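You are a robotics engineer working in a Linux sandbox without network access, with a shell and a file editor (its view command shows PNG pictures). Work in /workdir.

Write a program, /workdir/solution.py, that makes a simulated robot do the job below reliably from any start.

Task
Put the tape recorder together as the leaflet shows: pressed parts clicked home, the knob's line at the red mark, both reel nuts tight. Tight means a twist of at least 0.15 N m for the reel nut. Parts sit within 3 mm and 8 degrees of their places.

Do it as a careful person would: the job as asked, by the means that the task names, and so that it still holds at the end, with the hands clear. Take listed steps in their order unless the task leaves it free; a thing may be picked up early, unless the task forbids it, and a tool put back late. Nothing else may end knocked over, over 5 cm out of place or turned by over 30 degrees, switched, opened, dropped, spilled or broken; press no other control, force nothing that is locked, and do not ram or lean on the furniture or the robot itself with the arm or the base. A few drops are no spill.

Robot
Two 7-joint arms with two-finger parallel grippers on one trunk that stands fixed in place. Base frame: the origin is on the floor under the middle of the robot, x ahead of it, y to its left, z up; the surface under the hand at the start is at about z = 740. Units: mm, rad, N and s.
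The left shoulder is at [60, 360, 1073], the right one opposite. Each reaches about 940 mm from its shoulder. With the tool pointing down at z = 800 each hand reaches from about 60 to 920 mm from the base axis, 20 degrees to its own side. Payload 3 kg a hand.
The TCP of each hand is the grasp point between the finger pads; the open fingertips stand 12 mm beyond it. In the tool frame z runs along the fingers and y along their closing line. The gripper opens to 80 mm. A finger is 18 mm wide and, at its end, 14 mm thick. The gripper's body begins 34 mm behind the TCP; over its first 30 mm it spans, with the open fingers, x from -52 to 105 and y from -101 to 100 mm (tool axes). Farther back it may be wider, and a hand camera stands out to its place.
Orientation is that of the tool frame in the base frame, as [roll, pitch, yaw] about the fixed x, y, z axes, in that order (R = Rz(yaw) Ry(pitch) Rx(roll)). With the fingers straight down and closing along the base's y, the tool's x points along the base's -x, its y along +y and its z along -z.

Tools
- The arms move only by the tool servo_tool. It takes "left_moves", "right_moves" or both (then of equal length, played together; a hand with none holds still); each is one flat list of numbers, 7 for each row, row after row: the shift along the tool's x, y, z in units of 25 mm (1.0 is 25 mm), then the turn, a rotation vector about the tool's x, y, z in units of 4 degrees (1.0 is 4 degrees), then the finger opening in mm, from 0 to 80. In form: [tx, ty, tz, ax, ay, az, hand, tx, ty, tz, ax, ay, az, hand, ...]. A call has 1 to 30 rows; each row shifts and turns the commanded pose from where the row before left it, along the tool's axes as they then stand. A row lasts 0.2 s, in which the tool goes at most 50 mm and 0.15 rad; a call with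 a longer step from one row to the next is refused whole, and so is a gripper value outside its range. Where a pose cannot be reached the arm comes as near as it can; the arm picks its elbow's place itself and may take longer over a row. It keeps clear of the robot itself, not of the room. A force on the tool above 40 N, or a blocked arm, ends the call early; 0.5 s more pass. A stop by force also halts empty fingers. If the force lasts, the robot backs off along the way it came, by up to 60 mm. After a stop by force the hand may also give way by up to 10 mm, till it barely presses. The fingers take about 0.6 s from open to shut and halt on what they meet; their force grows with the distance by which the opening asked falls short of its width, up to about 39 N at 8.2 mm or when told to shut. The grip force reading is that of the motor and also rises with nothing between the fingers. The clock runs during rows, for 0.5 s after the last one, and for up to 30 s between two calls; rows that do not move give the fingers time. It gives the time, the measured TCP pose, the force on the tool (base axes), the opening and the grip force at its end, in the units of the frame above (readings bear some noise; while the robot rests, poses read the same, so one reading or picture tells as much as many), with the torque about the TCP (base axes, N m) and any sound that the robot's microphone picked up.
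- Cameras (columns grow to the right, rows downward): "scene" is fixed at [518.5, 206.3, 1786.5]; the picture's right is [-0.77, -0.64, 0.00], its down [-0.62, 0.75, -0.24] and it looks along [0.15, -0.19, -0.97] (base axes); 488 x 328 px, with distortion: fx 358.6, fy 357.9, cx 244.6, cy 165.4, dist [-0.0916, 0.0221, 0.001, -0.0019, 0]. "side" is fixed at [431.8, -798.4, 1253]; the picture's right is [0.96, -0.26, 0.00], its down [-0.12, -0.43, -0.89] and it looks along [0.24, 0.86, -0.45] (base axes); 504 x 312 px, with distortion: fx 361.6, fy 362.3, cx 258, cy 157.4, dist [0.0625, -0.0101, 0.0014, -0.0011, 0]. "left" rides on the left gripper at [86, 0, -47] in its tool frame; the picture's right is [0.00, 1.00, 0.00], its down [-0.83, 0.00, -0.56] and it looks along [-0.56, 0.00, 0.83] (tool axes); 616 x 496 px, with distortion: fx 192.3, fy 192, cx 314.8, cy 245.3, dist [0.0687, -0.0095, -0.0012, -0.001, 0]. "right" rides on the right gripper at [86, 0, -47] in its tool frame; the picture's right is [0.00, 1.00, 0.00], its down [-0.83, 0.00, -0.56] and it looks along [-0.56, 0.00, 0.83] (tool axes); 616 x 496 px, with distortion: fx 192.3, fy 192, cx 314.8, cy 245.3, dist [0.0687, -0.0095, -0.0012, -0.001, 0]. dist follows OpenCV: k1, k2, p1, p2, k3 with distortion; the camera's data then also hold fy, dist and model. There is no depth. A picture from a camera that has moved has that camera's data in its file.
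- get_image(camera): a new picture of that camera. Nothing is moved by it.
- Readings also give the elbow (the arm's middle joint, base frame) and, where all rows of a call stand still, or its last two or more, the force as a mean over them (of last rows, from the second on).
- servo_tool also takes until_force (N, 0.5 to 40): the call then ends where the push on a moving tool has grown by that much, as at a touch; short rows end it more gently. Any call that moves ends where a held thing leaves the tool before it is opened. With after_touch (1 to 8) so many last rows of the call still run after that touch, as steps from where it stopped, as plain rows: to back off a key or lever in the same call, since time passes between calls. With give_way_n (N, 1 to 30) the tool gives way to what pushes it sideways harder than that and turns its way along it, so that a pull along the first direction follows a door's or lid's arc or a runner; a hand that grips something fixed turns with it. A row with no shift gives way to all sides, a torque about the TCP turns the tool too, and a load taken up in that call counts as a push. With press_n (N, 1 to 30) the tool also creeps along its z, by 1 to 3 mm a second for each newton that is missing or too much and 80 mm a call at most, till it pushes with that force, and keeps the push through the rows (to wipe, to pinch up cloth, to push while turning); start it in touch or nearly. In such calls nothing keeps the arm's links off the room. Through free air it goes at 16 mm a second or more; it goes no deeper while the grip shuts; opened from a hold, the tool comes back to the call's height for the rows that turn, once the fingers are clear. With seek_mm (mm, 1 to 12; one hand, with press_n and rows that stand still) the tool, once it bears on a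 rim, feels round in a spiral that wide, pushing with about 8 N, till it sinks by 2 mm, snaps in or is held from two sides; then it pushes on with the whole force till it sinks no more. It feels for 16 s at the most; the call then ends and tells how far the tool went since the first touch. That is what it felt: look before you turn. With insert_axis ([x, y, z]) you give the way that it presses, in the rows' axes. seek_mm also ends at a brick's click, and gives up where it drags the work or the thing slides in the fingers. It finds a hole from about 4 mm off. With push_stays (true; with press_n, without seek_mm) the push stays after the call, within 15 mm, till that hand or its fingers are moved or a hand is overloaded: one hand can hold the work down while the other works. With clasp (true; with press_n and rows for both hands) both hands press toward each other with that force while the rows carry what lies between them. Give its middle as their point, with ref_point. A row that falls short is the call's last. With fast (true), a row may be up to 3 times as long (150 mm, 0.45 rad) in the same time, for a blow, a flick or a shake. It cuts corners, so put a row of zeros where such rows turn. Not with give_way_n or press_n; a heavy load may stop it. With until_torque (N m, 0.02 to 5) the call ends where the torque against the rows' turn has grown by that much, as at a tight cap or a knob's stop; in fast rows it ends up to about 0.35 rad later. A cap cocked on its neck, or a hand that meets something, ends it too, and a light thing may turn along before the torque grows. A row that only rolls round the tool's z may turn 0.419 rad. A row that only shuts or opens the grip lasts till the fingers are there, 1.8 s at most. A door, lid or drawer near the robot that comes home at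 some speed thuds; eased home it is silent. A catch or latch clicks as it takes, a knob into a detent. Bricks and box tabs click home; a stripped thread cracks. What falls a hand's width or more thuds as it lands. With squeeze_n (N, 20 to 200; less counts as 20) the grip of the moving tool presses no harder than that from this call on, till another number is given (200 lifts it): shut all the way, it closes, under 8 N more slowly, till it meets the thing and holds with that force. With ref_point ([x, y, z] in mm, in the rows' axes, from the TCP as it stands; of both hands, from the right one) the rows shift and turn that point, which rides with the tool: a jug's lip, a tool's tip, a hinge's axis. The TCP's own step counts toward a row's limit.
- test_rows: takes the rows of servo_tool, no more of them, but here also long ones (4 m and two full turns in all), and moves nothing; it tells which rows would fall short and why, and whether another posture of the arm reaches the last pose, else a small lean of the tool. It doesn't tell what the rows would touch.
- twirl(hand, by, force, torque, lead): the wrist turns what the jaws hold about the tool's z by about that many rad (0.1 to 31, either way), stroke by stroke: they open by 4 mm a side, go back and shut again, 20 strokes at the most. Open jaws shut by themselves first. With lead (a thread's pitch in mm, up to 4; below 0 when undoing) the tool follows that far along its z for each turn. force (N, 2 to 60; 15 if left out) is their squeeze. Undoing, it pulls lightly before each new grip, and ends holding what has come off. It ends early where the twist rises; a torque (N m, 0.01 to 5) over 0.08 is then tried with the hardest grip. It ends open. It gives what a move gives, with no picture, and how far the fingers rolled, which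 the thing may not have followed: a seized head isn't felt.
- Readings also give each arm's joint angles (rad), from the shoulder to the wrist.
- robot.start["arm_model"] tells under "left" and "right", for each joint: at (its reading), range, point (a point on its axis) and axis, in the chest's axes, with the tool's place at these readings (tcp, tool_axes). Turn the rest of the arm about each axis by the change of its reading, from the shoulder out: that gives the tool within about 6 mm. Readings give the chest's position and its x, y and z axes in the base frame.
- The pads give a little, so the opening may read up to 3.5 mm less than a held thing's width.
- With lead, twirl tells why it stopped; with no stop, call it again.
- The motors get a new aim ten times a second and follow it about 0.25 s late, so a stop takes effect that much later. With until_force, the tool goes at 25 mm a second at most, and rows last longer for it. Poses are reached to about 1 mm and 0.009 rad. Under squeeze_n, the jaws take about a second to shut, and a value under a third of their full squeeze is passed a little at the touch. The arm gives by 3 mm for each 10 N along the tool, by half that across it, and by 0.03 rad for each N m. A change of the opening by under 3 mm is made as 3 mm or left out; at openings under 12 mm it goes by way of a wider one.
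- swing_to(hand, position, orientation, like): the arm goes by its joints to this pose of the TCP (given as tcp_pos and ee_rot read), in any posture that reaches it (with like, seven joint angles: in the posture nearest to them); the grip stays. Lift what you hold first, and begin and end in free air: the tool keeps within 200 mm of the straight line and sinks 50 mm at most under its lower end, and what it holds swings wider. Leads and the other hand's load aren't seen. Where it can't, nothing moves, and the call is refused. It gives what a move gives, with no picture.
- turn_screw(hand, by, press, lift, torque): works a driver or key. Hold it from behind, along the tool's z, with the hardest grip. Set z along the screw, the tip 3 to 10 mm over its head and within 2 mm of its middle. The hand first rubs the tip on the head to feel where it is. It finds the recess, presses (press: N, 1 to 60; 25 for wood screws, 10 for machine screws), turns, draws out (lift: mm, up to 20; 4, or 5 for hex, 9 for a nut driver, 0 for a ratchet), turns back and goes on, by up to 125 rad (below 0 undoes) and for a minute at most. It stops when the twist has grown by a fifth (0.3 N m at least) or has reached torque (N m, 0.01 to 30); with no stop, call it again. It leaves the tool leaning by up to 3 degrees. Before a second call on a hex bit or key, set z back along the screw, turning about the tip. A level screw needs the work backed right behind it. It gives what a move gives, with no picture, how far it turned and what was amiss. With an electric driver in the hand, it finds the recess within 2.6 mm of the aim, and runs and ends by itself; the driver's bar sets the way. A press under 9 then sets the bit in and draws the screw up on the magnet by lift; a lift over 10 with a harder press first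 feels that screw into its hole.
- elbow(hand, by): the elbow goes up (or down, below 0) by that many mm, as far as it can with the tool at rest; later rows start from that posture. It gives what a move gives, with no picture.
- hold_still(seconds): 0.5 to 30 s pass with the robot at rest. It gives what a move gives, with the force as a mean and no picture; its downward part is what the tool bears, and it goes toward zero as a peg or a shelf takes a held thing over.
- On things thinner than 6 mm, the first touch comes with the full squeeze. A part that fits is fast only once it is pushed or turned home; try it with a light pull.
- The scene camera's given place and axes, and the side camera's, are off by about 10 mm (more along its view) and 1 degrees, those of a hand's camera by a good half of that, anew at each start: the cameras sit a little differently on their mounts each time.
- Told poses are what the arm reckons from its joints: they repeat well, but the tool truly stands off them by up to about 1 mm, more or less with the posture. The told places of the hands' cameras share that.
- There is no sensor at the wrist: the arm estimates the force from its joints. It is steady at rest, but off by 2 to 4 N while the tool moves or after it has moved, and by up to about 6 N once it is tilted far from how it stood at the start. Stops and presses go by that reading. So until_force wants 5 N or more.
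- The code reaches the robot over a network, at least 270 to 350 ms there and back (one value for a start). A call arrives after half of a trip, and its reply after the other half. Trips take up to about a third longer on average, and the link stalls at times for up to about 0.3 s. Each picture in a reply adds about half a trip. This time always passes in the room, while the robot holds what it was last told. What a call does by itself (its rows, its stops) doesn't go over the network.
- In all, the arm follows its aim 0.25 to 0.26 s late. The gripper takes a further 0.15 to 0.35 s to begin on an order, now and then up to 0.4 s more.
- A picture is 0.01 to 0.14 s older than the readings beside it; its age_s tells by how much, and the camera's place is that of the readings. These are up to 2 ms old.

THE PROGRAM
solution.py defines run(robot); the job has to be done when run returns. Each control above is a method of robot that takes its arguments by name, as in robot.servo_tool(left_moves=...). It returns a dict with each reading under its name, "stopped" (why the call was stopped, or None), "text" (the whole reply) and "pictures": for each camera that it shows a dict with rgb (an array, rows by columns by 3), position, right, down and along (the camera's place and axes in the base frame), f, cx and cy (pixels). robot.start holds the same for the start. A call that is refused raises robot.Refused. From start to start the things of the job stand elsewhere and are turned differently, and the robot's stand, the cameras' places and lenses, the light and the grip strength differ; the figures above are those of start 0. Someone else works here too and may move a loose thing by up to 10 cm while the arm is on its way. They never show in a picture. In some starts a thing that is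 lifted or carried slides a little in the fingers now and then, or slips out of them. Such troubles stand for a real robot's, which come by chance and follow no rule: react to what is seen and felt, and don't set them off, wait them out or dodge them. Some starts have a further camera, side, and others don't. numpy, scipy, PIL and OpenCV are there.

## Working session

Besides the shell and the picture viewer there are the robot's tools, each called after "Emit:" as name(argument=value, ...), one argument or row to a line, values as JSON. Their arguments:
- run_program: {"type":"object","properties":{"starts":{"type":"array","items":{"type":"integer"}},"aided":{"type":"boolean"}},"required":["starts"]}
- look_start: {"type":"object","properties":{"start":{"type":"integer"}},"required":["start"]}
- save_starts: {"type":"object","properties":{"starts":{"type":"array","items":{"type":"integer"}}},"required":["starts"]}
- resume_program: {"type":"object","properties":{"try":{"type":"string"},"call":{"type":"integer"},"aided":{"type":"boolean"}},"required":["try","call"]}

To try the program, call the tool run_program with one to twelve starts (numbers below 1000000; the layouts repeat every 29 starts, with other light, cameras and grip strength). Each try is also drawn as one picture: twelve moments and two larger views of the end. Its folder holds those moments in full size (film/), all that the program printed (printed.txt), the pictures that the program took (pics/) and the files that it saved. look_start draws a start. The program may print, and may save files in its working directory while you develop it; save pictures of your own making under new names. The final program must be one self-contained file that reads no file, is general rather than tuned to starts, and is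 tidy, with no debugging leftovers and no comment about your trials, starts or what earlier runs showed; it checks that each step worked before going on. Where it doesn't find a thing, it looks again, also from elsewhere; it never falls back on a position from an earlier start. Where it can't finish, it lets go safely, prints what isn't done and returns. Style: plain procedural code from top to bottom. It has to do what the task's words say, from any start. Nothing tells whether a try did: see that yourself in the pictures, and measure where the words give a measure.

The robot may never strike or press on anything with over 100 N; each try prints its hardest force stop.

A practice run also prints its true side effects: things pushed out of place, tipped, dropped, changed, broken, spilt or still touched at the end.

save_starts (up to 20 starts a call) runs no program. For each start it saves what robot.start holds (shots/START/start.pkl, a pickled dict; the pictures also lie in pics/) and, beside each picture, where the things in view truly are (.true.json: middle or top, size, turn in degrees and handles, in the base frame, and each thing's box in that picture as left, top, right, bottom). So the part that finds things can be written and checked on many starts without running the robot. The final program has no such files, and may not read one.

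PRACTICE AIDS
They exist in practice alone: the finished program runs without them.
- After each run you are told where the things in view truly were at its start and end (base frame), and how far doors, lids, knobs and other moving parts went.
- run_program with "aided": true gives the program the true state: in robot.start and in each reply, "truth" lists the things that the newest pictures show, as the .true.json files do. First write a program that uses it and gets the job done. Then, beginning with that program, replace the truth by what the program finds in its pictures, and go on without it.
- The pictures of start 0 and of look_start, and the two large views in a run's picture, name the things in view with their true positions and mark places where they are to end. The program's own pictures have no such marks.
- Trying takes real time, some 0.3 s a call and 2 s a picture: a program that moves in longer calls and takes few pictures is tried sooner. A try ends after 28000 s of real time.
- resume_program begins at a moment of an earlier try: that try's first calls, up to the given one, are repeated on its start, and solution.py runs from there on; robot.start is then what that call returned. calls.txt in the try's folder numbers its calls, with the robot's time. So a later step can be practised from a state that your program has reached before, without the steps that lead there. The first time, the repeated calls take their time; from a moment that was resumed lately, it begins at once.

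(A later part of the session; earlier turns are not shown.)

```bash
cd /workdir && sed -n 1,340p src/f_job.py
```

```text
# ---------------------------------------------------------------- the job

SURVEY = ((620, 230, 960, 0), (690, 175, 945, 65), (750, 230, 950, 0), (750, 200, 940, -60), (720, 135, 930, -115), (690, 230, 940, -170))
SECOND_SURVEY = ((660, 160, 990, 30), (680, 320, 950, 0), (790, 300, 950, -30), (770, 180, 980, -90), (640, 260, 960, -150))
NUT_LEAD = 1.25
NUT_TORQUE = 0.25  # N m
NUT_TRAVEL = 38  # rad from the thread's start to the reel
NUT_DRAG = 1.5  # a nut takes its reel along a little as it gets tight


def leaflet():
    """The steps in their order: where a part goes, its heading against u, the height of its seat and of what it slides onto."""
    def site(kind, uv, seat, entry, turn=0, click=False):
        return dict(kind=kind, uv=uv, seat=DECK_Z + seat, entry=DECK_Z + entry, turn=turn, click=click)

    return [site('head block', BLOCK_SITE, 0, 8.5, click=True),
            site('speed knob', KNOB_SHAFT, 1.5, 12, turn=90, click=True),
            site('head cover', COVER_SITE, 0, 19, click=True),
            site('pinch roller', PINCH_POST, 0, 22),
            *(site('guide roller', post, 0, 22) for post in GUIDE_POSTS),
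            *(site('roller cap', post, 14.3, 22, click=True) for post in (PINCH_POST, *GUIDE_POSTS)),
            *(site('reel platter', spindle, 0, 32) for spindle in SPINDLES),
            site('full reel', SPINDLES[0], 10, 32, turn=90 + NUT_DRAG),
            site('empty reel', SPINDLES[1], 10, 32, turn=90 + NUT_DRAG),
            *(site('reel nut', spindle, 21.5, 32) for spindle in SPINDLES)]


def deck_goal():
    """Where the deck has to stand for the arms to reach all its sites from straight above."""
    goal = np.array([max(S['edge'] + 160, 680), S['deck'][1], wrap(90, S['deck'][2], 180)])
    sites = np.array([site['uv'] for site in S['sites']])
    while goal[0] > S['edge'] + 125 and np.min([np.linalg.norm(from_deck(goal, sites) - SHOULDER[h][:2], axis=1) for h in HANDS], 0).max() > 775:
        goal[0] -= 5
    return goal


def in_lane(part, goal):
    radius = KINDS[part['kind']][2] / 2
    swept = min(deck_gap(S['deck'] + share * (goal - S['deck']), part['pose'][:2]) for share in np.linspace(0.1, 1, 10))
    return swept < radius + 8 or part['kind'] not in REELS and deck_gap(goal, part['pose'][:2]) < 56


def give_sites():
    """Pairs like parts and like sites from left to right."""
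    for kind in KINDS:
        parts = sorted((p for p in S['parts'] if p['kind'] == kind), key=lambda p: p['pose'][1])
        sites = sorted((s for s in S['sites'] if s['kind'] == kind), key=lambda s: from_deck(S['deck'], s['uv'])[1])
        for part, site in zip(parts, sites):
            part['site'], site['part'] = site, part


def look_round(stations, middle_y):
    """Both hands take pictures from mirrored stations (x, y from the middle, z, yaw)."""
    views = {hand: [] for hand in HANDS}
    for x, y, z, yaw in stations:
        goals = {hand: (within_reach(hand, (x, middle_y + SIDE[hand] * y, z), 0, 0, 5), SIDE[hand] * yaw, 0) for hand in HANDS}
        if not travel_both(goals, 80):
            raise RuntimeError('the arms were stopped while looking round')
        for hand in HANDS:
            views[hand].append(look(hand))
    return views


def find_deck():
    """Finds the deck, and from it the true seat and the colour cast of each hand's camera."""
    start = S['robot'].start
    rough = search_deck([make_view(c, p, start) for c, p in start['pictures'].items() if c != 'side'])
    if rough is None:
        rough = search_deck(sum(look_round([(700, 200, 1100, 0), (700, 200, 1100, -60)], 0).values(), []))
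    if rough is None:
        raise RuntimeError('the deck is not in sight')
    for stations in (SURVEY, SECOND_SURVEY):
        views = look_round(stations, rough[1])
        guesses = {hand: search_deck(views[hand]) for hand in HANDS}
        if any(guess is None for guess in guesses.values()):
            continue
        fits = {hand: calibrate(hand, [(views[hand], guesses[hand])], (18, 8, 3, 2)) for hand in HANDS}
        left, right = (fits[hand][0][0] for hand in HANDS)
        if max(error for _, error in fits.values()) < 0.5 and np.linalg.norm(left[:2] - right[:2]) < 6:
            S['deck'] = face_deck(views['left'] + views['right'], (left + np.r_[right[:2], wrap(right[2], left[2], 180)]) / 2)
            S['survey'] = {hand: (views[hand], fits[hand][0][0]) for hand in HANDS}
            for hand in HANDS:
                balance_white(hand, *S['survey'][hand])
            return views['left'] + views['right']
    raise RuntimeError('the deck could not be measured')


def find_parts(views):
    for attempt in range(2):
        S['parts'], y = [], S['deck'][1]
        for kind, (number, *_) in KINDS.items():
            found = find_kind(kind, views, (480, y - 440), (1000, y + 440), S['parts'], number)
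            S['parts'] += [dict(kind=kind, pose=pose, floor=TABLE_Z, lean=0) for score, pose in found if score > 0.3]
            note('found', kind, [(round(s, 2), p.round(1)) for s, p in found])
        if len(S['parts']) == len(S['sites']):
            return views
        if attempt == 0:
            views = views + sum(look_round(SECOND_SURVEY, y).values(), [])
    raise RuntimeError('not all parts were found')


def confirm(part, view):
    """Refines a part's pose if a close view shows it about where it is thought to be."""
    kind, pose, floor = part['kind'], part['pose'], part['floor']
    seen, support = fit_outline(kind, [view], pose, floor, (6, 3, 2), part['lean'])
    keyed = support > 0.55 and kind in PERIOD and not part['lean']
    turn = wrap((seen[2] if kind in BOXES else read_heading(kind, [view], seen, floor)) - pose[2], 0, PERIOD[kind]) if keyed else 0
    note('confirm', kind, round(support, 2), (seen - pose)[:2].round(1), round(turn, 1), truth_error(part, np.r_[seen[:2], pose[2] + turn]))
    if support < 0.55 or kind in REELS and abs(turn) > 9:
        return False
    part['pose'] = np.r_[seen[:2], pose[2] + (0 if kind in REELS else turn)]  # a reel's spokes are read better from above
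    return True


def look_over(hand, xy, yaw, z=900):
    """A picture with the camera about over a place, as far as the arm reaches."""
    yaw = middle_yaw(hand, xy) + np.clip(wrap(yaw - middle_yaw(hand, xy)), -140, 140)
    travel(hand, within_reach(hand, at_height(xy + 50 * heading(yaw), z), yaw, 0, 3), yaw, 0, 80)
    return look(hand)


def nearer_hand(xy):
    return min(HANDS, key=lambda hand: np.linalg.norm(xy - SHOULDER[hand][:2]))


def look_close(part, xy, floor, yaws, beyond=50):
    """A picture of a place from as low as there is room for, with one of these yaws and the TCP so far beyond the place."""
    points, first = obstacles(xy, [part]), nearer_hand(xy)
    for hand in (first, HANDS[first == 'left']):
        for z in np.arange(floor + 55, 925, 15):
            for yaw in yaws:
                place = at_height(xy + beyond * heading(yaw), z)
                rating = rate_pose(hand, points, place, yaw, 0, 80)
                if rating and rating[1] > 15 and travel(hand, place, rating[0], 0, 80):
                    return look(hand)
    return look_over(first, xy, yaws[0])


def places_near(part, views, span):
    """The likeliest places of a part within a span of its last one, best first, as (score, rough pose, floor)."""
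    kind, xy, site = part['kind'], part['pose'][:2], part['site']
    others, foreign = [p for p in S['parts'] if p is not part], cKDTree(S['room'][:, :2])
    areas = [(xy, span, TABLE_Z)]
    if part['floor'] > TABLE_Z or span > 220:
        areas.append((S['deck'][:2], 150, DECK_Z))
        areas += [(from_deck(S['deck'], site['uv']), 60 if kind == 'reel nut' else 10, site['seat'])] * (site['seat'] > DECK_Z + 5)
    places = []
    for middle, half, floor in areas:
        low, high = (np.clip(middle + by, (S['edge'], -650), (1020, 650)) for by in (-half, half))
        for score, rough in likely_places(kind, views, low, high, others, floor, 3):
            score *= 0.4 if foreign.query(rough[:2])[0] < 12 else 1  # other things on the table may have the same colour
            places.append((score / (1 + np.linalg.norm(rough[:2] - xy) / 300), rough, floor))
    return sorted(places, key=lambda place: -place[0])[:4]


def examine(part, rough, floor):
    """Looks closely at a place; if the part is there, takes down how it stands."""
    kind, xy = part['kind'], rough[:2]
    middle = middle_yaw(nearer_hand(xy), xy)
    if kind in REELS:
        views = [look_over(nearer_hand(xy), xy, middle + turn, floor + 130) for turn in (60, -60)]
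    else:
        views = [look_close(part, xy, floor, middle + side * np.array([60, 90, 120])) for side in (1, -1)]
    doubt = 0.06 * part.get('misfits', 0) - (0 if part.get('fell') else 0.15)  # how much less likely it is to be upright
    support, pose, lean = max(read_stances(kind, views, rough, floor), key=lambda stance: stance[0] - doubt * (stance[2] == 0))
    note('examined', kind, round(support, 2), pose, floor, lean, truth_error(part, pose))
    if support < (0.55 if floor == TABLE_Z else 0.6):
        return False
    if lean == 90 and kind in HOLLOW:
        view = look_close(part, pose[:2], floor, pose[2] + np.array([90, -90]), -10)
        lean = 90 if turned(view['told'][:2] - pose[:2], -pose[2])[1] > 0 else -90
        lean *= 1 if underside_shows(kind, [view], pose, floor, lean) else -1
    part.update(pose=pose, floor=floor, lean=lean, unmoved=np.linalg.norm(pose[:2] - part['pose'][:2]) < 3)
    part['fell'] = part.get('fell') or lean != 0
    return True


def find_again(part):
    """Looks for a part that is no longer where it was: round that place first, then all over the table and the deck."""
    xy = part['pose'][:2]
    hand = nearer_hand(xy)
    views = [look_over(hand, xy, middle_yaw(hand, xy) + turn, 930) for turn in (60, -60)]
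    for span in (220, 700):
        if span > 220:
            views += sum(look_round(SECOND_SURVEY, S['deck'][1]).values(), [])
        places = places_near(part, views, span)
        note('places', part['kind'], [(round(s, 2), p.round(), f) for s, p, f in places])
        if any(examine(part, rough, floor) for _, rough, floor in places):
            return
    raise RuntimeError(f"the {part['kind']} is lost")


def check_places(parts, views):
    """Looks again for those of the parts that the views don't show at their places."""
    for part in parts:
        found = find_kind(part['kind'], views, part['pose'][:2] - 6, part['pose'][:2] + 6, [])
        if not (any(score > 0.3 for score, _ in found) or part.get('unmoved') or part['lean']):
            note('not in place', part['kind'])
            find_again(part)


def check_around(xy):
    """After the hand has met something: finds out which of the parts round that place has been moved."""
    hand = nearer_hand(xy)
    views = [look_over(hand, xy, middle_yaw(hand, xy) + turn, 950) for turn in (120, 0, -120)]
    check_places([p for p in S['parts'] if p['floor'] == TABLE_Z and np.linalg.norm(p['pose'][:2] - xy) < 165], views)


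def is_held(hold):
    return grip_width(hold['hand']) > 3


def back_out(hold, by=30):
    hand = hold['hand']
    ease_off(hand)
    set_grip(hand, hold['opening'])
    S['held'] = None
    go(hand, S['aim'][hand]['place'] + [0, 0, by], step=12)
    correct_aim(hand, 0.3)


def grasp(part, hold):
    """Comes down on a part from just above it and shuts the fingers; tells whether they hold it."""
    hand = hold['hand']
    place = at_height(part['pose'][:2] + turned(hold['offset'], part['pose'][2]), hold['place'][2])
    go(hand, place + [0, 0, 26], wrap(part['pose'][2] + hold['turn'] + hold['skew'], S['aim'][hand]['yaw']))
    if lower(hand, place[2] + 1.5, 10):
        settle(hand, place[:2])
        lower(hand, place[2] + S['aim'][hand]['place'][2] - tcp(hand)[2], 10)
    if tcp(hand)[2] < place[2] + 2.5:
        width = set_grip(hand, 0)
        if is_held(hold) and abs(width - hold['width']) < (6 if hold['skew'] else 3.2):
            hold.update(rise=tcp(hand)[2] - part['floor'], start=part['pose'][:2], start_yaw=S['aim'][hand]['yaw'], floor=part['floor'])
            S['held'] = part, hold
            note('took', part['kind'], 'miss', (tcp(hand) - place).round(1), 'w', grip_width(hand))
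            return True
    note('pick failed', part['kind'], tcp(hand), grip_width(hand))
    part.setdefault('failed', []).append((hand, hold['yaw']))
    back_out(hold)
    return False


def pick_up(part, hold):
    """Takes a part as planned, after a last look; tells whether it is in the hand."""
    hand, planned = hold['hand'], part['pose'].copy()
    if not travel(hand, hold['place'] + [0, 0, 28], hold['yaw'], hold['pitch'], hold['opening']):
        part.setdefault('failed', []).append((hand, hold['yaw']))
        return False
    unmoved = part.pop('unmoved', False)  # found at the same place from above: a poor close view needn't stop the pick
    if not confirm(part, look(hand)) and not unmoved:
        find_again(part)
        return False
    turn = part['pose'][2] - planned[2]
    if part['kind'] == 'speed knob' and not part['lean']:
        hold['turn'], hold['end_yaw'], turn = hold['turn'] - turn, hold['end_yaw'] - turn, 0
    if np.linalg.norm(part['pose'][:2] - planned[:2]) > 5 or abs(turn) > 6 or abs(hold['end_yaw'] - middle_yaw(hand, hold['end'])) > 160:
        return False
    if not grasp(part, hold):
        check_around(part['pose'][:2])
    return S['held'] is not None


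def still_held(part, hold):
    """Whether the part is still in the hand; one that has slipped out is looked for."""
    hand = hold['hand']
    if is_held(hold):
        return True
    note('LOST', part['kind'], tcp(hand), grip_width(hand), S['now']['stopped'])
    S['held'] = None
    correct_aim(hand, 1)
    xy = tcp(hand)[:2] - turned(hold['offset'], S['aim'][hand]['yaw'] - hold['turn'])
    part.update(pose=np.r_[xy, 0], fell=True, floor=DECK_Z if tcp(hand)[2] > DECK_Z and deck_gap(S['deck'], xy) < 80 else TABLE_Z)
    find_again(part)
    return False


def carry(part, hold, xy, yaw, pitch, bottom):
    """Brings the held part over a place; tells whether it is still in the hand there."""
    hand = hold['hand']
    place = at_height(xy + turned(hold['offset'], yaw - hold['turn']), bottom + hold['rise'])
    height = max(carry_height(part, hold, place, yaw, pitch), place[2])
    for _ in range(2):
        if travel(hand, place, yaw, pitch, height=height, step=36) or not is_held(hold):
            return still_held(part, hold)
        height += 30
    raise RuntimeError(f"the arm was stopped with the {part['kind']} in the hand")


def bottom_of(hold):
    return tcp(hold['hand'])[2] - hold['rise']


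def put_down(part, hold, xy, yaw, pitch, floor=TABLE_Z):
    """Sets the held part down; if that spot turns out to be taken, the part goes back to where it came from."""
    hand, tips = hold['hand'], pitch != hold['pitch']
    if tips:
        hold['rise'] = grip_rise(pitch) + 2
    if not carry(part, hold, xy, yaw, pitch, floor + 29):
        return
    lower(hand, floor + hold['rise'] + 8, 8)
    lower(hand, floor + hold['rise'] - 0.3, 6, 2)
    if bottom_of(hold) > floor + 2 and not pitch:
        press(hand, 6)
    note('put', part['kind'], round(bottom_of(hold) - floor, 1))
    if bottom_of(hold) > floor + 6 and not tips and xy is not hold['start']:
        S['spots'][np.linalg.norm(S['spots'][:, :2] - xy, axis=1) < 25, 2] = 0
        put_back()
        check_around(xy)
        return
    part.update(pose=np.r_[xy, yaw - hold['turn']], floor=floor)
    back_out(hold)
    if part['lean'] or not confirm(part, look(hand)):
        find_again(part)


def put_back():
    """Sets down what the hand holds at the place that it was taken from."""
    part, hold = S['held']
    hand = hold['hand']
    ease_off(hand)
    go(hand, S['aim'][hand]['place'] + [0, 0, 24], step=4)
    correct_aim(hand, 1)
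    put_down(part, hold, hold['start'], hold['start_yaw'], hold['pitch'], hold['floor'])


def shift(part, decks):
    """Moves a part to a free spot from which it can be mounted, tips a fallen one towards upright, or makes room round it."""
    part, hold = plan_move(part, decks)
    note('shift', part['kind'], hold['hand'], part['pose'].round(), part['lean'], hold['end'], 'yaw', round(hold['yaw']), round(hold['end_yaw']), hold['pitch'], hold['end_pitch'], round(hold['room']))
    if pick_up(part, hold):
        put_down(part, hold, hold['end'], hold['end_yaw'], hold['end_pitch'])


def clear_lane(goal):
    for _ in range(40):
        lane = [part for part in S['parts'] if part['floor'] == TABLE_Z and in_lane(part, goal)]
        if lane:
            shift(max(lane, key=lambda part: KINDS[part['kind']][2]), [S['deck'], goal])
```

```bash
cd /workdir && sed -n 341,660p src/f_job.py
```

```text
            continue
        near = [p for p in S['parts'] if p['floor'] == TABLE_Z and p['pose'][0] < goal[0] + 20 and deck_gap(goal, p['pose'][:2]) < 130]
        check_places(near, sum(look_round([(640, 170, 930, 0)], S['deck'][1]).values(), []))
        if not any(in_lane(part, goal) for part in near):
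            return
    raise RuntimeError('the table in front of the deck could not be cleared')


def deck_stands(view, deck, tolerance=4.5):
    """Whether the plate's edges that the view should show are where they should be."""
    edges = plate_edges(view, deck, 4 + 2 * tolerance)
    off = np.abs(edge_errors(view, edges, deck, None) / edges[:, 5]) > tolerance
    note('deck check', [(int((edges[:, 3] == axis).sum()), int(off[edges[:, 3] == axis].sum())) for axis in (0, 1)])
    return len(edges) > 15 and all(np.sum(off[edges[:, 3] == axis] - 0.7) < 5 for axis in (0, 1))


def follow_deck(views, guess):
    """Measures the deck where it is thought to be, or else looks for it anew; the parts on it go along."""
    deck = fit_deck(views, guess, (24, 12, 5, 2))
    if deck is None or not all(deck_stands(view, deck) for view in views):
        views = sum(look_round(SURVEY[:3], guess[1]).values(), [])
        rough = search_deck(views)
        deck = None if rough is None else fit_deck(views, np.r_[rough[:2], wrap(rough[2], guess[2], 180)], (12, 5, 2))
    if deck is None:
        raise RuntimeError('the deck is lost')
    for part in S['parts']:
        if part['floor'] > TABLE_Z:
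            part['pose'] = np.r_[from_deck(deck, to_deck(S['deck'], part['pose'][:2])), part['pose'][2] + deck[2] - S['deck'][2]]
    S['deck'] = deck


def pull_deck(end):
    """Both hands take the deck by its two nearer posts, ease its weight and draw it to a nearby pose."""
    deck, goals = S['deck'], {}
    posts = np.array(GUIDE_POSTS if heading(deck[2] + 90)[0] > 0 else SPINDLES[::-1], float)
    for hand, xy in zip(HANDS, from_deck(deck, posts)):
        yaw, place = -60 * SIDE[hand], at_height(xy, DECK_Z + 17)
        pitch = next((p for p in (0, 10, 18, 26, 34) if spare_reach(hand, place, tool_axes(yaw, p)) > 0), None)
        if pitch is None:
            raise RuntimeError('the deck is out of reach')
        goals[hand] = (place + [0, 0, 34], yaw, pitch)
    travel_both(goals, 26)
    down = all(deck_stands(look(hand), deck) for hand in HANDS)
    down = down and play({hand: rows_to(hand, goals[hand][0] - [0, 0, 34], step=5) for hand in HANDS}, until_force=10)
    if down:
        play({hand: rows_to(hand, S['aim'][hand]['place'], grip=0) + still_rows(hand, 7) for hand in HANDS})
    if down and all(3 < grip_width(hand) < 10 for hand in HANDS):
        count = int(np.linalg.norm(end[:2] - deck[:2]) / 4) + 2
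        play({hand: rows_to(hand, S['aim'][hand]['place'] + [0, 0, 4], count=2)
              + rows_to(hand, S['aim'][hand]['place'] + at_height(from_deck(end, uv) - from_deck(deck, uv), 0), count=count)
              + rows_to(hand, S['aim'][hand]['place'] - [0, 0, 4], count=2) for hand, uv in zip(HANDS, posts)})
        moved = np.mean([tcp(hand)[:2] - goals[hand][0][:2] for hand in HANDS], 0)
        deck = deck + (end - deck) * np.linalg.norm(moved) / np.linalg.norm(end[:2] - deck[:2])
    play({hand: rows_to(hand, S['aim'][hand]['place'], grip=26) + still_rows(hand, 5) for hand in HANDS})
    play({hand: rows_to(hand, at_height(S['aim'][hand]['place'][:2], 930), step=20) + still_rows(hand) for hand in HANDS})
    for hand in HANDS:
        correct_aim(hand, 0.3)
    follow_deck([look(hand) for hand in HANDS], deck)
    note('pulled', deck.round(1), S['deck'])


def bring_deck_near():
    for _ in range(8):
        goal = deck_goal()
        way = S['deck'][0] - goal[0]
        if way < 8:
            return
        clear_lane(goal)
        pull_deck(S['deck'] + (goal - S['deck']) / np.ceil(way / 105))
    raise RuntimeError('the deck could not be drawn near enough')


def measure_deck():
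    """Each hand measures the deck from where it will work, since the two arms reckon places a little differently."""
    for hand in HANDS:
        xy = S['deck'][:2] + [-30, 30 * SIDE[hand]]
        views = [look_over(hand, xy, middle_yaw(hand, xy) + turn, 915) for turn in (135, 45, -45, -135)]
        follow_deck(views, S['deck'])
        poses, error = calibrate(hand, [(views, S['deck']), S['survey'][hand]], (6, 3, 2))
        note('deck', hand, poses[0].round(2), round(error, 2), S['mount'][hand].round(2))
        if error > 0.5:
            raise RuntimeError('the deck could not be measured')
        S['decks'][hand] = poses[0]
    S['deck'] = (S['decks']['left'] + S['decks']['right']) / 2


def aim_at_site(site, hold):
    """Brings the held part right over its site."""
    hand, deck = hold['hand'], S['decks'][hold['hand']]
    angle = hold['end_heading'] + deck[2] - S['deck'][2]
    place = at_height(from_deck(deck, site['uv']) + turned(hold['offset'], angle), site['entry'] + 4 + hold['rise'])
    go(hand, at_height(place[:2], S['aim'][hand]['place'][2]), wrap(angle + hold['turn'], S['aim'][hand]['yaw']))
    go(hand, place, step=4, until_force=12)
    settle(hand, place[:2])
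    note('aimed', site['kind'], (tcp(hand) - place).round(1))


def slide_on(site, hold):
    """Lowers the part onto its site, feels for the hole if it bears on a rim, and presses it home if it clicks."""
    hand, seat = hold['hand'], site['seat']
    low = seat + (4.5 if site['click'] else 7)
    lower(hand, seat - 2 + hold['rise'], 6, 1.5)
    note('touch', site['kind'], round(bottom_of(hold) - seat, 1), S['now'][hand + '_force'])
    clicked = 'snap' in S['now']['text']
    if bottom_of(hold) > seat + 2:
        clicked |= press(hand, 8)
    if bottom_of(hold) > low and not clicked and is_held(hold):
        clicked = press(hand, 9, seek_mm=5)
    for force in (14, 20, 26, 30, 30) if site['click'] else ():
        if not clicked and is_held(hold) and (bottom_of(hold) < low or force < 25):
            clicked = press(hand, force)
    note('pressed', site['kind'], round(bottom_of(hold) - seat, 1), clicked)
    return is_held(hold) and (clicked if site['click'] else bottom_of(hold) < low)


def thread_reel(site, hold):
    """A reel held by its rim tips over under a push, so it feels for its spindle with light touches, most likely places first."""
    hand = hold['hand']
    middle, z = tcp(hand)[:2], S['aim'][hand]['place'][2]
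    offsets = 1.7 * grid((-2, -2), (2, 2), 1).reshape(-1, 2) @ [[1, 0], [0.5, 0.87]]
    for offset in sorted(offsets, key=lambda o: np.hypot(*(o * [1, 1.4])))[:19]:
        xy = middle + turned(offset, S['aim'][hand]['yaw'])
        go(hand, at_height(xy, z))
        settle(hand, xy)
        lower(hand, site['seat'] - 1 + hold['rise'], 6, 1.5)
        note('peck', offset, round(site['entry'] - bottom_of(hold), 1))
        if bottom_of(hold) < site['entry'] - 7 or not is_held(hold):
            lower(hand, site['seat'] - 1 + hold['rise'], 6, 1.5)
            return is_held(hold)
        go(hand, at_height(S['aim'][hand]['place'][:2], z), step=4)
    return False


def tighten(hand, site, rolled=0):
    """Twirls the held nut till it stops at the torque with all its turns made; tells whether it is tight."""
    place, early, S['held'] = tcp(hand), 0, None
    lowest = site['seat'] + GRIP_RISE + 3.5  # fingertips that touched the reel would turn it
    for _ in range(12):
        yaw = middle_yaw(hand, place) + np.clip(S['aim'][hand]['yaw'] - middle_yaw(hand, place), -110, 110)
        if rolled:
            set_grip(hand, 38)
            go(hand, at_height(place[:2], max(place[2] - NUT_LEAD * rolled / (2 * np.pi), lowest)), yaw)
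        by = -2 if early == 2 else 14 if rolled < NUT_TRAVEL else 6  # a nut that jams early is backed off a little
        S['now'] = S['robot'].twirl(hand=hand, by=by, force=15, lead=NUT_LEAD if by > 0 else -NUT_LEAD,
                                    torque=NUT_TORQUE if rolled < NUT_TRAVEL else 0.8 * NUT_TORQUE)
        trace({hand: []}, {})
        correct_aim(hand, 1)
        S['aim'][hand]['grip'] = grip_width(hand)
        rolled += np.copysign(S['now']['fingers rolled'], by)
        stopped = by > 0 and 'rose to the torque' in S['now']['text']
        note('twirl', round(tcp(hand)[2] - GRIP_RISE - site['seat'], 1), round(rolled, 1), stopped)
        if stopped and rolled > NUT_TRAVEL - 2.5:
            go(hand, at_height(place[:2], lowest - 2), yaw)
            set_grip(hand, 0)  # a last short turn with the whole grip, which slips before the thread can suffer
            go(hand, S['aim'][hand]['place'], yaw - 10)
            return grip_width(hand) > 20
        early = early + 1 if stopped else 0
    return False


def screw_on(site, hold):
    """Sets the nut on its spindle and turns it down till it is tight; tells whether it is."""
    hand = hold['hand']
    lower(hand, site['seat'] + hold['rise'], 6, 1.5)
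    note('touch', site['kind'], round(bottom_of(hold) - site['seat'], 1), S['now'][hand + '_force'])
    if bottom_of(hold) > site['entry'] - 1.5:
        press(hand, 6)
    if bottom_of(hold) > site['entry'] - 1.5:
        press(hand, 9, seek_mm=5)
        ease_off(hand)
    return bottom_of(hold) < site['entry'] - 1.5 and is_held(hold) and tighten(hand, site)


def take_mounted(part, hand):
    """Takes hold of a part on its site; gives the hold, or None."""
    hold = best_take(part, [hand])
    return hold if hold and travel(hand, hold['place'] + [0, 0, 28], hold['yaw'], 0, hold['opening']) and grasp(part, hold) else None


def turn_mounted(part, hand, by):
    """Turns a part on its shaft and lets go of it; tells whether it got hold of it."""
    if hold := take_mounted(part, hand):
        yaws, z = S['aim'][hand]['yaw'] + np.linspace(0, by, 2 + int(abs(by) / 3))[1:], S['aim'][hand]['place'][2]
        play({hand: sum((rows_to(hand, at_height(part['pose'][:2] + turned(hold['offset'], yaw - hold['turn']), z), yaw) for yaw in yaws), [])})
        part['pose'][2] += by
        back_out(hold, 36)
    return hold is not None


def heading_error(site, hand):
    """Looks by how much the knob or a reel is turned from the way that the leaflet shows."""
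    part = site['part']
    if part['kind'] in REELS:
        view = look_over(hand, part['pose'][:2], S['aim'][hand]['yaw'], 940)
        part['pose'][2] = spoke_heading(part['kind'], [view], part['pose'][:2], part['floor'])
    else:
        confirm(part, look(hand))
    error = wrap(part['pose'][2] - S['decks'][hand][2] - site['turn'], 0, PERIOD[part['kind']])
    note('true up', part['kind'], round(error, 1), truth_error(part, part['pose']))
    return error


def true_up(site, hand):
    for _ in range(4):
        error = heading_error(site, hand)
        if abs(error) < 3.5:
            return
        turn_mounted(site['part'], hand, -error)
    raise RuntimeError(f"the {site['kind']} could not be turned to its mark")


def check_reel(site, hand):
    """If a nut has dragged its reel round, slackens the nut, turns the reel back and tightens the nut again."""
    under = next(s for s in S['sites'] if s['kind'] in REELS and s['uv'] == site['uv'])
    for _ in range(3):
        if abs(heading_error(under, hand) + NUT_DRAG) < 6:
            return
        if turn_mounted(site['part'], hand, 80):
            true_up(under, hand)
            hold = take_mounted(site['part'], hand)
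            if not (hold and tighten(hand, site, NUT_TRAVEL - 1.4)):
                raise RuntimeError('the reel nut did not get tight')
            back_out(hold, 36)
    raise RuntimeError(f"the {under['kind']} does not stay at its mark")


def is_seated(site, hand):
    """Whether a close view, or else two from above, show the part on its site."""
    part, xy = site['part'], site['part']['pose'][:2]
    for attempt in range(2):
        views = [look_over(hand, xy, middle_yaw(hand, xy) + turn, 930) for turn in (60, -60)] if attempt else [look(hand)]
        pose, support = fit_outline(part['kind'], views, part['pose'], site['seat'])
        note('seated', part['kind'], round(support, 2), pose[:2] - xy, truth_error(part, pose))
        if support > 0.55 and np.linalg.norm(pose[:2] - xy) < 3:
            return True
    return False


def mount(site):
    """One try at a step of the leaflet; tells whether the part is now on its site."""
    part, kind = site['part'], site['kind']
    site['over'] = [p for p in S['parts'] if p['floor'] > TABLE_Z and p['kind'] == 'head block' and kind == 'head cover']
    hold = None if part['lean'] else plan_mount(part, site)
    if hold is None:
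        shift(part, [S['deck']])
        return False
    hand = hold['hand']
    note('mount', kind, hand, part['pose'].round(), 'yaw', round(hold['yaw']), round(hold['end_yaw']), round(hold['room']))
    if not (pick_up(part, hold) and carry(part, hold, hold['end'], hold['end_yaw'], 0, site['entry'] + 14)):
        return False
    done = deck_stands(look(hand), S['decks'][hand], 2)
    in_hand(part, hold)
    if done:
        aim_at_site(site, hold)
        done = is_held(hold) and (screw_on if kind == 'reel nut' else thread_reel if kind in REELS else slide_on)(site, hold)
    if not done:
        if S['held'] is None:
            raise RuntimeError(f'the {kind} did not get tight')
        if still_held(part, hold):
            put_back()
            part['misfits'] = part.get('misfits', 0) + 1
            find_again(part)
            measure_deck()
        return False
    part.update(pose=np.r_[hold['end'], hold['end_heading']], floor=site['seat'])
    back_out(hold, 36)
    if not (site['click'] or kind == 'reel nut' or is_seated(site, hand)):
        find_again(part)
        return False
    if kind in ('speed knob', *REELS):
        true_up(site, hand)
    if kind == 'reel nut':
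        check_reel(site, hand)
    return True


def assemble():
    for site in S['sites']:
        if not site.get('done'):
            keep()
            site['done'] = any(mount(site) for _ in range(16))
        if not site['done']:
            raise RuntimeError(f"the {site['kind']} could not be mounted")


def withdraw():
    """Lets go of what is still held, back at its place or else right below the hand, and draws both arms back."""
    for step in ('put back', 'let go', *HANDS):
        try:
            if step == 'put back' and S['held']:
                put_back()
            elif step == 'let go' and S['held']:
                hold = S['held'][1]
                lower(hold['hand'], TABLE_Z + hold['rise'], 6)
                back_out(hold)
            elif step in HANDS:
                rest(step)
        except (RuntimeError, S['robot'].Refused) as trouble:
            print('While withdrawing:', trouble)


def run(robot):
    begin(robot)
    S['sites'] = leaflet()
    try:
        map_room(find_parts(find_deck()))
        give_sites()
        keep()
        bring_deck_near()
        measure_deck()
        assemble()
    except (RuntimeError, robot.Refused) as trouble:
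        note('STOPPED', trouble)
        print('Stopped:', trouble)
    withdraw()
    missing = [site['kind'] for site in S['sites'] if not site.get('done')]
    print('Not done: ' + ', '.join(missing) if missing else 'The tape recorder is put together.')
```

```bash
cd /workdir && cat dev/x_drop.py; for s in 92 95 107 68; do echo == $s; grep -a 'ORACLE\|SITE FAILED\|STOPPED\|INJECT\|LOST' runs/027_start$s/log.txt | cut -c1-200; done
```

```text
RNG = np.random.default_rng(5)
def injecting():
    return S.get('inject')
_carry = carry
def carry(part, hold, xy, yaw, pitch, bottom):
    kind, hand = part['kind'], hold['hand']; n = part.get('drops', 0)
    to_site = bottom > DECK_Z + 15
    chance = 0 if not injecting() or kind in REELS or pitch or hold['pitch'] or n >= 1 + (kind == 'reel nut') else 1 if to_site and KINDS[kind][1] == 'plain' else 0.6 if to_site and hold['floor'] == TABLE_Z else 0.1
    if RNG.random() >= chance:
        return _carry(part, hold, xy, yaw, pitch, bottom)
    part['drops'] = n + 1
    place = at_height(xy + turned(hold['offset'], yaw - hold['turn']), bottom + hold['rise'])
    if np.linalg.norm(S['aim'][HANDS[hand == 'left']]['place'] - rest_place(HANDS[hand == 'left'])) > 30: rest(HANDS[hand == 'left'])
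    start = S['aim'][hand]['place'].copy(); y0 = S['aim'][hand]['yaw']; height = max(carry_height(part, hold, place, yaw, pitch), place[2])
    share = RNG.uniform(0.7, 0.92) if KINDS[kind][1] == 'plain' and to_site else RNG.uniform(0.2, 0.9)
    rows = travel_rows(hand, at_height(start[:2] + share * (place - start)[:2], height), y0 + share * (yaw - y0), 0, height=height, step=36)[:-1]
    for r in rows[-2:]: r[6] = hold['opening']
    S['aim'][hand]['grip'] = hold['opening']
    play({hand: rows + still_rows(hand, 2)}); set_grip(hand, 0); note('INJECTED', kind, tcp(hand), 'uv', to_deck(S['deck'], tcp(hand)[:2]).round())
    return still_held(part, hold)
_find_again = find_again
def find_again(part):
    kind, before = part['kind'], part['pose'][:2].copy(); ok = True
    try:
        _find_again(part)
    except RuntimeError:
        ok = False
    def free(t): return t['name'] == kind and not any(p is not part and p['kind'] == kind and np.hypot(*(p['pose'][:2] - t['centre'][:2])) < 6 for p in S['parts'])
    ts = [t for t in S['truth'] or [] if free(t)]
    if not ts and not ok:
        for hand in HANDS:
            look_over(hand, np.array([680, 150 * SIDE[hand] + S['deck'][1]]), 0, 1000); ts += [t for t in S['truth'] or [] if free(t)]
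    if not ts:
        note('ORACLE none', kind, ok)
        if not ok: raise RuntimeError('lost')
        return
    t = ts[0]; floor = t['foot_top_z'][0]; floor = TABLE_Z if floor < 745 else DECK_Z if abs(floor - DECK_Z) < 2 else floor
    good = ok and np.hypot(*(part['pose'][:2] - t['centre'][:2])) < (7 if kind == 'head block' else 4) and abs(part['floor'] - floor) < 3 and (abs(abs(part['lean']) - t['tilt']) < 25 or kind not in HOLLOW and t['tilt'] > 160 and part['lean'] == 0)
    note('ORACLE', 'good' if good else 'BAD', kind, 'truth', t['centre'], t['yaw'], t['tilt'], floor, 'mine', ok, part['pose'], part['lean'], part['floor'])
    if not good and injecting() and t['centre'][2] < 700: raise RuntimeError('floor')
    if not good and injecting():
        rough = np.r_[t['centre'][:2], t['yaw']]; examine(part, rough, floor); lean = int(round(t['tilt'] / 90) * 90) % (360 if kind in HOLLOW else 180)
        if abs(part['lean']) != lean or np.hypot(*(part['pose'][:2] - rough[:2])) > 6:
            part.update(pose=true_pose(t) if lean == 0 else rough, floor=floor, lean=lean)
        part['unmoved'] = True
    elif not ok: raise RuntimeError('lost')
def true_pose(t):
    k = t['name']; c = np.array(t['centre'][:2], float) + (4.5 * heading(t['yaw'] + 90) if k == 'head block' else 0)
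    return np.r_[c, t['yaw'] + (90 if k in ('speed knob', *REELS) else 0)]
_screw = screw_on
def screw_on(site, hold):
    if not injecting(): return _screw(site, hold)
    lower(hold['hand'], site['seat'] + hold['rise'], 6, 1.5); return True
_give = give_sites
def give_sites():
    _give(); S['inject'] = S['deck'][1] > INJECT_OVER and heading(S['deck'][2] + 90)[0] > 0; note('inject', S['inject'], S['deck'])
def assemble():
    for site in S['sites']:
        keep()
        try:
            site['done'] = any(mount(site) for _ in range(16))
        except RuntimeError as e:
            note('SITE FAILED', site['kind'], e)
            if not injecting() or S['held']: raise
        if S['now']['time'] > 1900 and injecting(): return
INJECT_OVER = 60
_give2 = give_sites
def give_sites():
    _give2()
    if S['deck'][1] < -40:
        for s in S['sites']:
            if s['kind'] in REELS: s['turn'] += 25 if s['kind'] == 'full reel' else -25
_check_reel = check_reel
def check_reel(site, hand):
    if injecting(): return
    for s in S['sites']:
        if s['kind'] in REELS and s['uv'] == site['uv']: s['turn'] = 90 + NUT_DRAG
    _check_reel(site, hand)
== 92
120 ORACLE good reel platter truth [593.0, -27.0, 745.0] 105.0 0 740.0 mine True [593.33 -27.46  -0.  ] 0 740.0
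430 INJECTED head block [610.2 254.9 861.7] uv [-191.  -98.]
430 LOST head block [610.2 254.9 861.7] 0.0 None
456 ORACLE good head block truth [589.0, 284.0, 749.0] 62.0 0 740.0 mine True [584.92 285.93  62.51] 0 740.0
562 INJECTED head cover [667.7 171.8 861.8] uv [-108.  -41.]
562 LOST head cover [667.7 171.8 861.8] 0.0 None
582 ORACLE good head cover truth [668.0, 187.0, 825.0] -150.0 2 812.0 mine True [668.39 187.05  30.31] 0 812.0
703 INJECTED guide roller [715.1  92.5 872.3] uv [-29.   6.]
703 LOST guide roller [715.1  92.5 872.3] 0.0 None
722 ORACLE good guide roller truth [725.0, 118.0, 819.0] -88.0 0 812.0 mine True [725.34 118.19   0.  ] 0 812.0
770 INJECTED roller cap [637.9 -25.4 864.2] uv [ 89. -72.]
770 LOST roller cap [637.9 -25.4 864.2] 0.0 None
804 ORACLE good roller cap truth [640.0, -45.0, 818.0] -158.0 0 812.0 mine True [640.83 -46.28  -0.  ] 0 812.0
852 ORACLE good roller cap truth [640.0, -45.0, 818.0] -158.0 0 812.0 mine True [640.37 -46.22  -0.  ] 0 812.0
902 INJECTED roller cap [634.8  90.2 866.3] uv [-27. -74.]
902 LOST roller cap [634.8  90.2 866.3] 0.0 None
920 ORACLE good roller cap truth [629.0, 64.0, 818.0] -52.0 0 812.0 mine True [628.61  63.46  -0.  ] 0 812.0
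948 ORACLE good roller cap truth [629.0, 64.0, 818.0] -52.0 0 812.0 mine True [628.56  63.38  -0.  ] 0 812.0
1025 INJECTED roller cap [663.8 -76.3 862. ] uv [140. -46.]
1025 LOST roller cap [663.8 -76.3 862. ] 0.0 None
1049 ORACLE good roller cap truth [667.0, -92.0, 746.0] -119.0 0 740.0 mine True [667.81 -92.05   0.  ] 0 740.0
1049 SITE FAILED roller cap there is no room to take or to put down the roller cap
1112 INJECTED reel platter [779.8 187.2 872. ] uv [-123.   71.]
1112 LOST reel platter [779.8 187.2 872. ] 0.0 None
1132 ORACLE good reel platter truth [786.0, 201.0, 817.0] 32.0 0 812.0 mine True [786.14 200.32  -0.  ] 0 812.0
1182 INJECTED reel platter [ 696.  -108.9  871.7] uv [173. -14.]
1182 LOST reel platter [ 696.  -108.9  871.7] 0.0 None
1203 ORACLE good reel platter truth [688.0, -120.0, 745.0] 122.0 0 740.0 mine True [ 688.28 -120.41   -0.  ] 0 740.0
1363 INJECTED reel nut [734.9 162.9 871.8] uv [-99.  26.]
1363 LOST reel nut [734.9 162.9 871.8] 0.0 None
1390 ORACLE good reel nut truth [695.0, 244.0, 753.0] 25.0 87 740.0 mine True [695.33 246.05  19.75] 90 740.0
1444 ORACLE good reel nut truth [696.0, 311.0, 753.0] 36.0 87 740.0 mine True [696.8  310.86  31.86] 90 740.0
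1491 ORACLE good reel nut truth [697.0, 315.0, 748.0] 41.0 0 740.0 mine True [697.29 314.38  -0.  ] 0 740.0
1509 INJECTED reel nut [738.4 177.4 871. ] uv [-113.   30.]
1509 LOST reel nut [738.4 177.4 871. ] 0.0 None
1532 ORACLE good reel nut truth [677.0, 227.0, 748.0] 154.0 180 740.0 mine True [676.86 226.21   0.  ] 180 740.0
1695 ORACLE BAD reel nut truth [604.0, 328.0, 753.0] 91.0 88 740.0 mine False [595.   330.14 -90.  ] 180 740.0
1768 ORACLE good reel nut truth [603.0, 330.0, 748.0] 126.0 0 740.0 mine True [603.56 329.75  -0.  ] 0 740.0
1815 INJECTED reel nut [706.  -60.1 872.9] uv [124.  -4.]
1815 LOST reel nut [706.  -60.1 872.9] 0.0 None
1836 ORACLE good reel nut truth [709.0, -229.0, 748.0] -60.0 0 740.0 mine True [ 709.71 -229.14   -0.  ] 0 740.0
1855 INJECTED reel nut [739. -70. 872.] uv [134.  29.]
1855 LOST reel nut [739. -70. 872.] 0.0 None
1880 ORACLE good reel nut truth [780.0, -253.0, 753.0] 121.0 89 740.0 mine True [ 780.36 -253.44  -59.63] -90 740.0
1932 ORACLE good reel nut truth [756.0, -255.0, 753.0] 141.0 89 740.0 mine True [ 755.86 -255.11  -41.79] -90 740.0
1984 ORACLE good reel nut truth [755.0, -254.0, 753.0] 141.0 89 740.0 mine True [ 755.03 -254.42  -40.63] -90 740.0
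2030 ORACLE good reel nut truth [750.0, -251.0, 748.0] 84.0 0 740.0 mine True [ 750.76 -251.53    0.  ] 0 740.0
== 95
174 INJECTED guide roller [720.7  -1.5 839.7] uv [ 111. -175.]
174 LOST guide roller [720.7  -1.5 839.7] 0.0 None
198 ORACLE good guide roller truth [708.0, 24.0, 747.0] 5.0 0 740.0 mine True [707.84  23.35   0.  ] 0 740.0
251 INJECTED roller cap [698.9 280.2 814.3] uv [-171. -190.]
251 LOST roller cap [698.9 280.2 814.3] 0.0 None
276 ORACLE good roller cap truth [699.0, 282.0, 746.0] -44.0 0 740.0 mine True [698.92 281.22   0.  ] 0 740.0
338 ORACLE good roller cap truth [597.0, 132.0, 746.0] -75.0 0 740.0 mine True [596.79 132.03   0.  ] 0 740.0
514 INJECTED head block [676.6 251.4 861.8] uv [-138.  -33.]
514 LOST head block [676.6 251.4 861.8] 0.0 None
533 ORACLE good head block truth [674.0, 251.0, 821.0] -74.0 0 812.0 mine True [678.18 252.38 285.75] 0 812.0
668 INJECTED pinch roller [626.8 211.  863.9] uv [-98. -82.]
668 LOST pinch roller [626.8 211.  863.9] 0.0 None
687 ORACLE good pinch roller truth [626.0, 237.0, 819.0] 99.0 0 812.0 mine True [625.61 236.22   0.  ] 0 812.0
729 INJECTED guide roller [644.5 285.1 861.9] uv [-172.  -65.]
729 LOST guide roller [644.5 285.1 861.9] 0.0 None
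756 ORACLE good guide roller truth [673.0, 309.0, 747.0] 20.0 180 740.0 mine True [673.15 308.86   0.  ] 0 740.0
854 INJECTED roller cap [637.8  35.2 863.6] uv [ 78. -71.]
854 LOST roller cap [637.8  35.2 863.6] 0.0 None
956 ORACLE good roller cap truth [632.0, -8.0, 818.0] 157.0 180 812.0 mine True [632.14  -7.72  -0.  ] 180 812.0
1111 ORACLE BAD roller cap truth [632.0, -8.0, 818.0] 157.0 180 812.0 mine False [632.14  -7.72  -0.  ] 180 812.0
1187 ORACLE good roller cap truth [604.0, -151.0, 747.0] -75.0 86 740.0 mine True [ 602.89 -151.31  108.15] 90 740.0
1233 ORACLE good roller cap truth [610.0, -151.0, 746.0] -93.0 0 740.0 mine True [ 609.78 -151.17    0.  ] 0 740.0
1311 INJECTED roller cap [655.5 -65.5 862. ] uv [178. -53.]
1311 LOST roller cap [655.5 -65.5 862. ] 0.0 None
1460 ORACLE BAD roller cap truth [654.0, -95.0, 756.0] 22.0 0 750.0 mine False [655.5 -65.5   0. ] 0 812.0
1534 INJECTED reel platter [657.5 274.5 872.1] uv [-162.  -52.]
1534 LOST reel platter [657.5 274.5 872.1] 0.0 None
1559 ORACLE good reel platter truth [654.0, 287.0, 745.0] -109.0 0 740.0 mine True [654.07 286.15   0.  ] 0 740.0
1639 INJECTED reel platter [676.8 -49.5 872. ] uv [162. -32.]
1639 LOST reel platter [676.8 -49.5 872. ] 0.0 None
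1664 ORACLE good reel platter truth [659.0, -70.0, 745.0] -116.0 0 740.0 mine True [658.85 -69.71   0.  ] 0 740.0
1858 INJECTED reel nut [740.4 213.6 871.3] uv [-101.   31.]
1858 LOST reel nut [740.4 213.6 871.3] 0.0 None
1890 ORACLE good reel nut truth [734.0, 380.0, 753.0] -142.0 90 740.0 mine True [734.89 381.37  42.04] 90 740.0
1926 ORACLE good reel nut truth [734.0, 380.0, 753.0] -142.0 90 740.0 mine True [734.59 380.86  44.27] 90 740.0
1976 ORACLE good reel nut truth [728.0, 383.0, 748.0] -175.0 0 740.0 mine True [728.43 382.83  -0.  ] 0 740.0
1995 INJECTED reel nut [744.6 243.6 872. ] uv [-131.   35.]
1995 LOST reel nut [744.6 243.6 872. ] 0.0 None
2022 ORACLE good reel nut truth [635.0, 353.0, 753.0] -102.0 88 740.0 mine True [636.17 351.89  78.57] -90 740.0
2075 ORACLE good reel nut truth [615.0, 353.0, 753.0] -101.0 88 740.0 mine True [616.11 350.85  80.16] -90 740.0
2117 ORACLE good reel nut truth [615.0, 353.0, 753.0] -101.0 88 740.0 mine True [616.37 352.1   78.65] -90 740.0
2171 ORACLE good reel nut truth [611.0, 355.0, 748.0] 16.0 0 740.0 mine True [611.15 354.16  -0.  ] 0 740.0
== 107
89 ORACLE good head cover truth [676.0, 83.0, 752.0] 68.0 0 740.0 mine True [676.04  82.79  67.69] 0 740.0
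219 INJECTED reel nut [ 710.2 -123.3  792. ] uv [ 179. -210.]
219 LOST reel nut [ 710.2 -123.3  792. ] 0.0 None
240 ORACLE good reel nut truth [710.0, -119.0, 748.0] -102.0 0 740.0 mine True [ 710.11 -119.2     0.  ] 0 740.0
283 INJECTED reel nut [701.2 259.6 792.3] uv [-202. -176.]
283 LOST reel nut [701.2 259.6 792.3] 0.0 None
310 ORACLE good reel nut truth [742.0, 269.0, 748.0] 64.0 180 740.0 mine True [742.5  268.47   0.  ] 180 740.0
372 ORACLE good reel nut truth [601.0, -208.0, 753.0] 98.0 87 740.0 mine True [ 599.22 -208.33  -84.87] -90 740.0
400 ORACLE good roller cap truth [588.0, -70.0, 746.0] -106.0 0 740.0 mine True [587.8  -70.85   0.  ] 0 740.0
724 INJECTED pinch roller [643.1 161.4 863.4] uv [-85. -69.]
724 LOST pinch roller [643.1 161.4 863.4] 0.0 None
744 ORACLE good pinch roller truth [643.0, 184.0, 819.0] -164.0 0 812.0 mine True [642.78 184.37   0.  ] 0 812.0
792 INJECTED guide roller [667.4 236.8 862. ] uv [-160.  -44.]
792 LOST guide roller [667.4 236.8 862. ] 0.0 None
818 ORACLE good guide roller truth [670.0, 254.0, 747.0] -38.0 0 740.0 mine True [669.66 254.32  -0.  ] 0 740.0
903 INJECTED guide roller [661.  -77.9 861.6] uv [154. -51.]
903 LOST guide roller [661.  -77.9 861.6] 0.0 None
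924 ORACLE good guide roller truth [661.0, -88.0, 747.0] 177.0 0 740.0 mine True [660.77 -88.09   0.  ] 0 740.0
1005 INJECTED roller cap [644.2  53.4 863.5] uv [ 23. -68.]
1005 LOST roller cap [644.2  53.4 863.5] 0.0 None
1136 ORACLE BAD roller cap truth [680.0, 43.0, 819.0] 148.0 86 809.0 mine False [644.2  53.4   0. ] 0 812.0
1148 SITE FAILED roller cap there is no room to take or to put down the roller cap
1167 INJECTED roller cap [667.  212.9 861.8] uv [-136.  -45.]
1167 LOST roller cap [667.  212.9 861.8] 0.0 None
1193 ORACLE good roller cap truth [676.0, 245.0, 746.0] -124.0 0 740.0 mine True [675.91 244.61   0.  ] 0 740.0
1274 INJECTED roller cap [646.2 -73.2 861.8] uv [150. -66.]
1274 LOST roller cap [646.2 -73.2 861.8] 0.0 None
1345 ORACLE good roller cap truth [635.0, -96.0, 746.0] -141.0 0 740.0 mine True [635.11 -95.76  -0.  ] 0 740.0
1438 INJECTED reel platter [698.  316.  871.8] uv [-240.  -14.]
1438 LOST reel platter [698.  316.  871.8] 0.0 None
1459 ORACLE good reel platter truth [695.0, 326.0, 745.0] -139.0 0 740.0 mine True [695.3  325.61   0.  ] 0 740.0
1512 INJECTED reel platter [719.9 -26.5 872. ] uv [103.   8.]
1512 LOST reel platter [719.9 -26.5 872. ] 0.0 None
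1534 ORACLE good reel platter truth [711.0, -34.0, 817.0] 144.0 0 812.0 mine True [711.17 -34.24   0.  ] 0 812.0
1914 ORACLE good reel nut truth [601.0, -208.0, 748.0] -97.0 0 740.0 mine True [ 600.33 -207.59    0.  ] 0 740.0
1939 INJECTED reel nut [710.3  48.1 872.2] uv [28. -2.]
1939 LOST reel nut [710.3  48.1 872.2] 0.0 None
2067 ORACLE BAD reel nut truth [669.0, 29.0, 826.0] -47.0 124 806.0 mine False [710.3  48.1   0. ] 0 812.0
2078 SITE FAILED reel nut there is no room to take or to put down the reel nut
== 68
160 ORACLE good pinch roller truth [603.0, 153.0, 747.0] -176.0 0 740.0 mine True [601.77 151.99  -0.  ] 0 740.0
204 INJECTED speed knob [ 574.5 -122.1  784.3] uv [ 215. -266.]
204 LOST speed knob [ 574.5 -122.1  784.3] 0.0 None
231 ORACLE good speed knob truth [569.0, -97.0, 748.0] 80.0 0 740.0 mine True [568.63 -95.82 170.  ] 0 740.0
276 INJECTED guide roller [614.1 281.6 814.7] uv [-190. -246.]
276 LOST guide roller [614.1 281.6 814.7] 0.0 None
299 ORACLE good guide roller truth [614.0, 262.0, 747.0] 177.0 0 740.0 mine True [613.14 260.93  -0.  ] 0 740.0
350 LOST roller cap [721.4 245.  860.7] 0.0 None
374 ORACLE good roller cap truth [716.0, 190.0, 746.0] -79.0 0 740.0 mine True [715.94 188.6   -0.  ] 0 740.0
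677 INJECTED pinch roller [618.6 150.6 863.5] uv [-70. -92.]
677 LOST pinch roller [618.6 150.6 863.5] 0.0 None
696 ORACLE good pinch roller truth [616.0, 181.0, 819.0] -158.0 0 812.0 mine True [615.18 180.86  -0.  ] 0 812.0
749 INJECTED guide roller [649.4 267.  861.5] uv [-187.  -62.]
749 LOST guide roller [649.4 267.  861.5] 0.0 None
774 ORACLE good guide roller truth [637.0, 253.0, 747.0] -57.0 180 740.0 mine True [636.49 252.32  -0.  ] 0 740.0
922 INJECTED roller cap [685.5 -42.2 863.5] uv [122. -23.]
922 LOST roller cap [685.5 -42.2 863.5] 0.0 None
948 ORACLE good roller cap truth [736.0, -109.0, 746.0] 122.0 180 740.0 mine True [ 736.23 -107.81   -0.  ] 180 740.0
999 ORACLE BAD roller cap truth [696.0, -315.0, 747.0] -162.0 86 740.0 mine True [ 695.58 -312.63    0.  ] 0 740.0
1064 ORACLE good roller cap truth [695.0, -304.0, 746.0] -103.0 0 740.0 mine True [ 695.02 -302.37    0.  ] 0 740.0
1126 INJECTED roller cap [681.4 242.  861.8] uv [-162.  -30.]
1126 LOST roller cap [681.4 242.  861.8] 0.0 None
1152 ORACLE good roller cap truth [684.0, 247.0, 746.0] -116.0 0 740.0 mine True [683.98 246.62   0.  ] 0 740.0
1185 ORACLE good roller cap truth [684.0, 247.0, 746.0] -116.0 0 740.0 mine True [683.84 246.61   0.  ] 0 740.0
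1259 INJECTED roller cap [640.2 -61.4 862.6] uv [142. -68.]
1259 LOST roller cap [640.2 -61.4 862.6] 0.0 None
1285 ORACLE good roller cap truth [624.0, -81.0, 746.0] 105.0 0 740.0 mine True [623.91 -79.98   0.  ] 0 740.0
1285 SITE FAILED roller cap there is no room to take or to put down the roller cap
1340 INJECTED reel platter [ 663.  -116.4  871.4] uv [197. -45.]
1340 LOST reel platter [ 663.  -116.4  871.4] 0.0 None
1365 ORACLE good reel platter truth [654.0, -132.0, 745.0] 178.0 0 740.0 mine True [ 653.72 -130.97    0.  ] 0 740.0
1564 INJECTED reel nut [740.  169.3 872.5] uv [-90.  29.]
1564 LOST reel nut [740.  169.3 872.5] 0.0 None
1694 ORACLE BAD reel nut truth [725.0, 192.0, 841.0] -179.0 0 833.0 mine False [740.  169.3   0. ] 0 812.0
1742 INJECTED reel nut [745.4 183.7 871.6] uv [-104.   34.]
1742 LOST reel nut [745.4 183.7 871.6] 0.0 None
1872 ORACLE BAD reel nut truth [743.0, 208.0, 841.0] -153.0 0 833.0 mine False [745.4 183.7   0. ] 0 812.0
```

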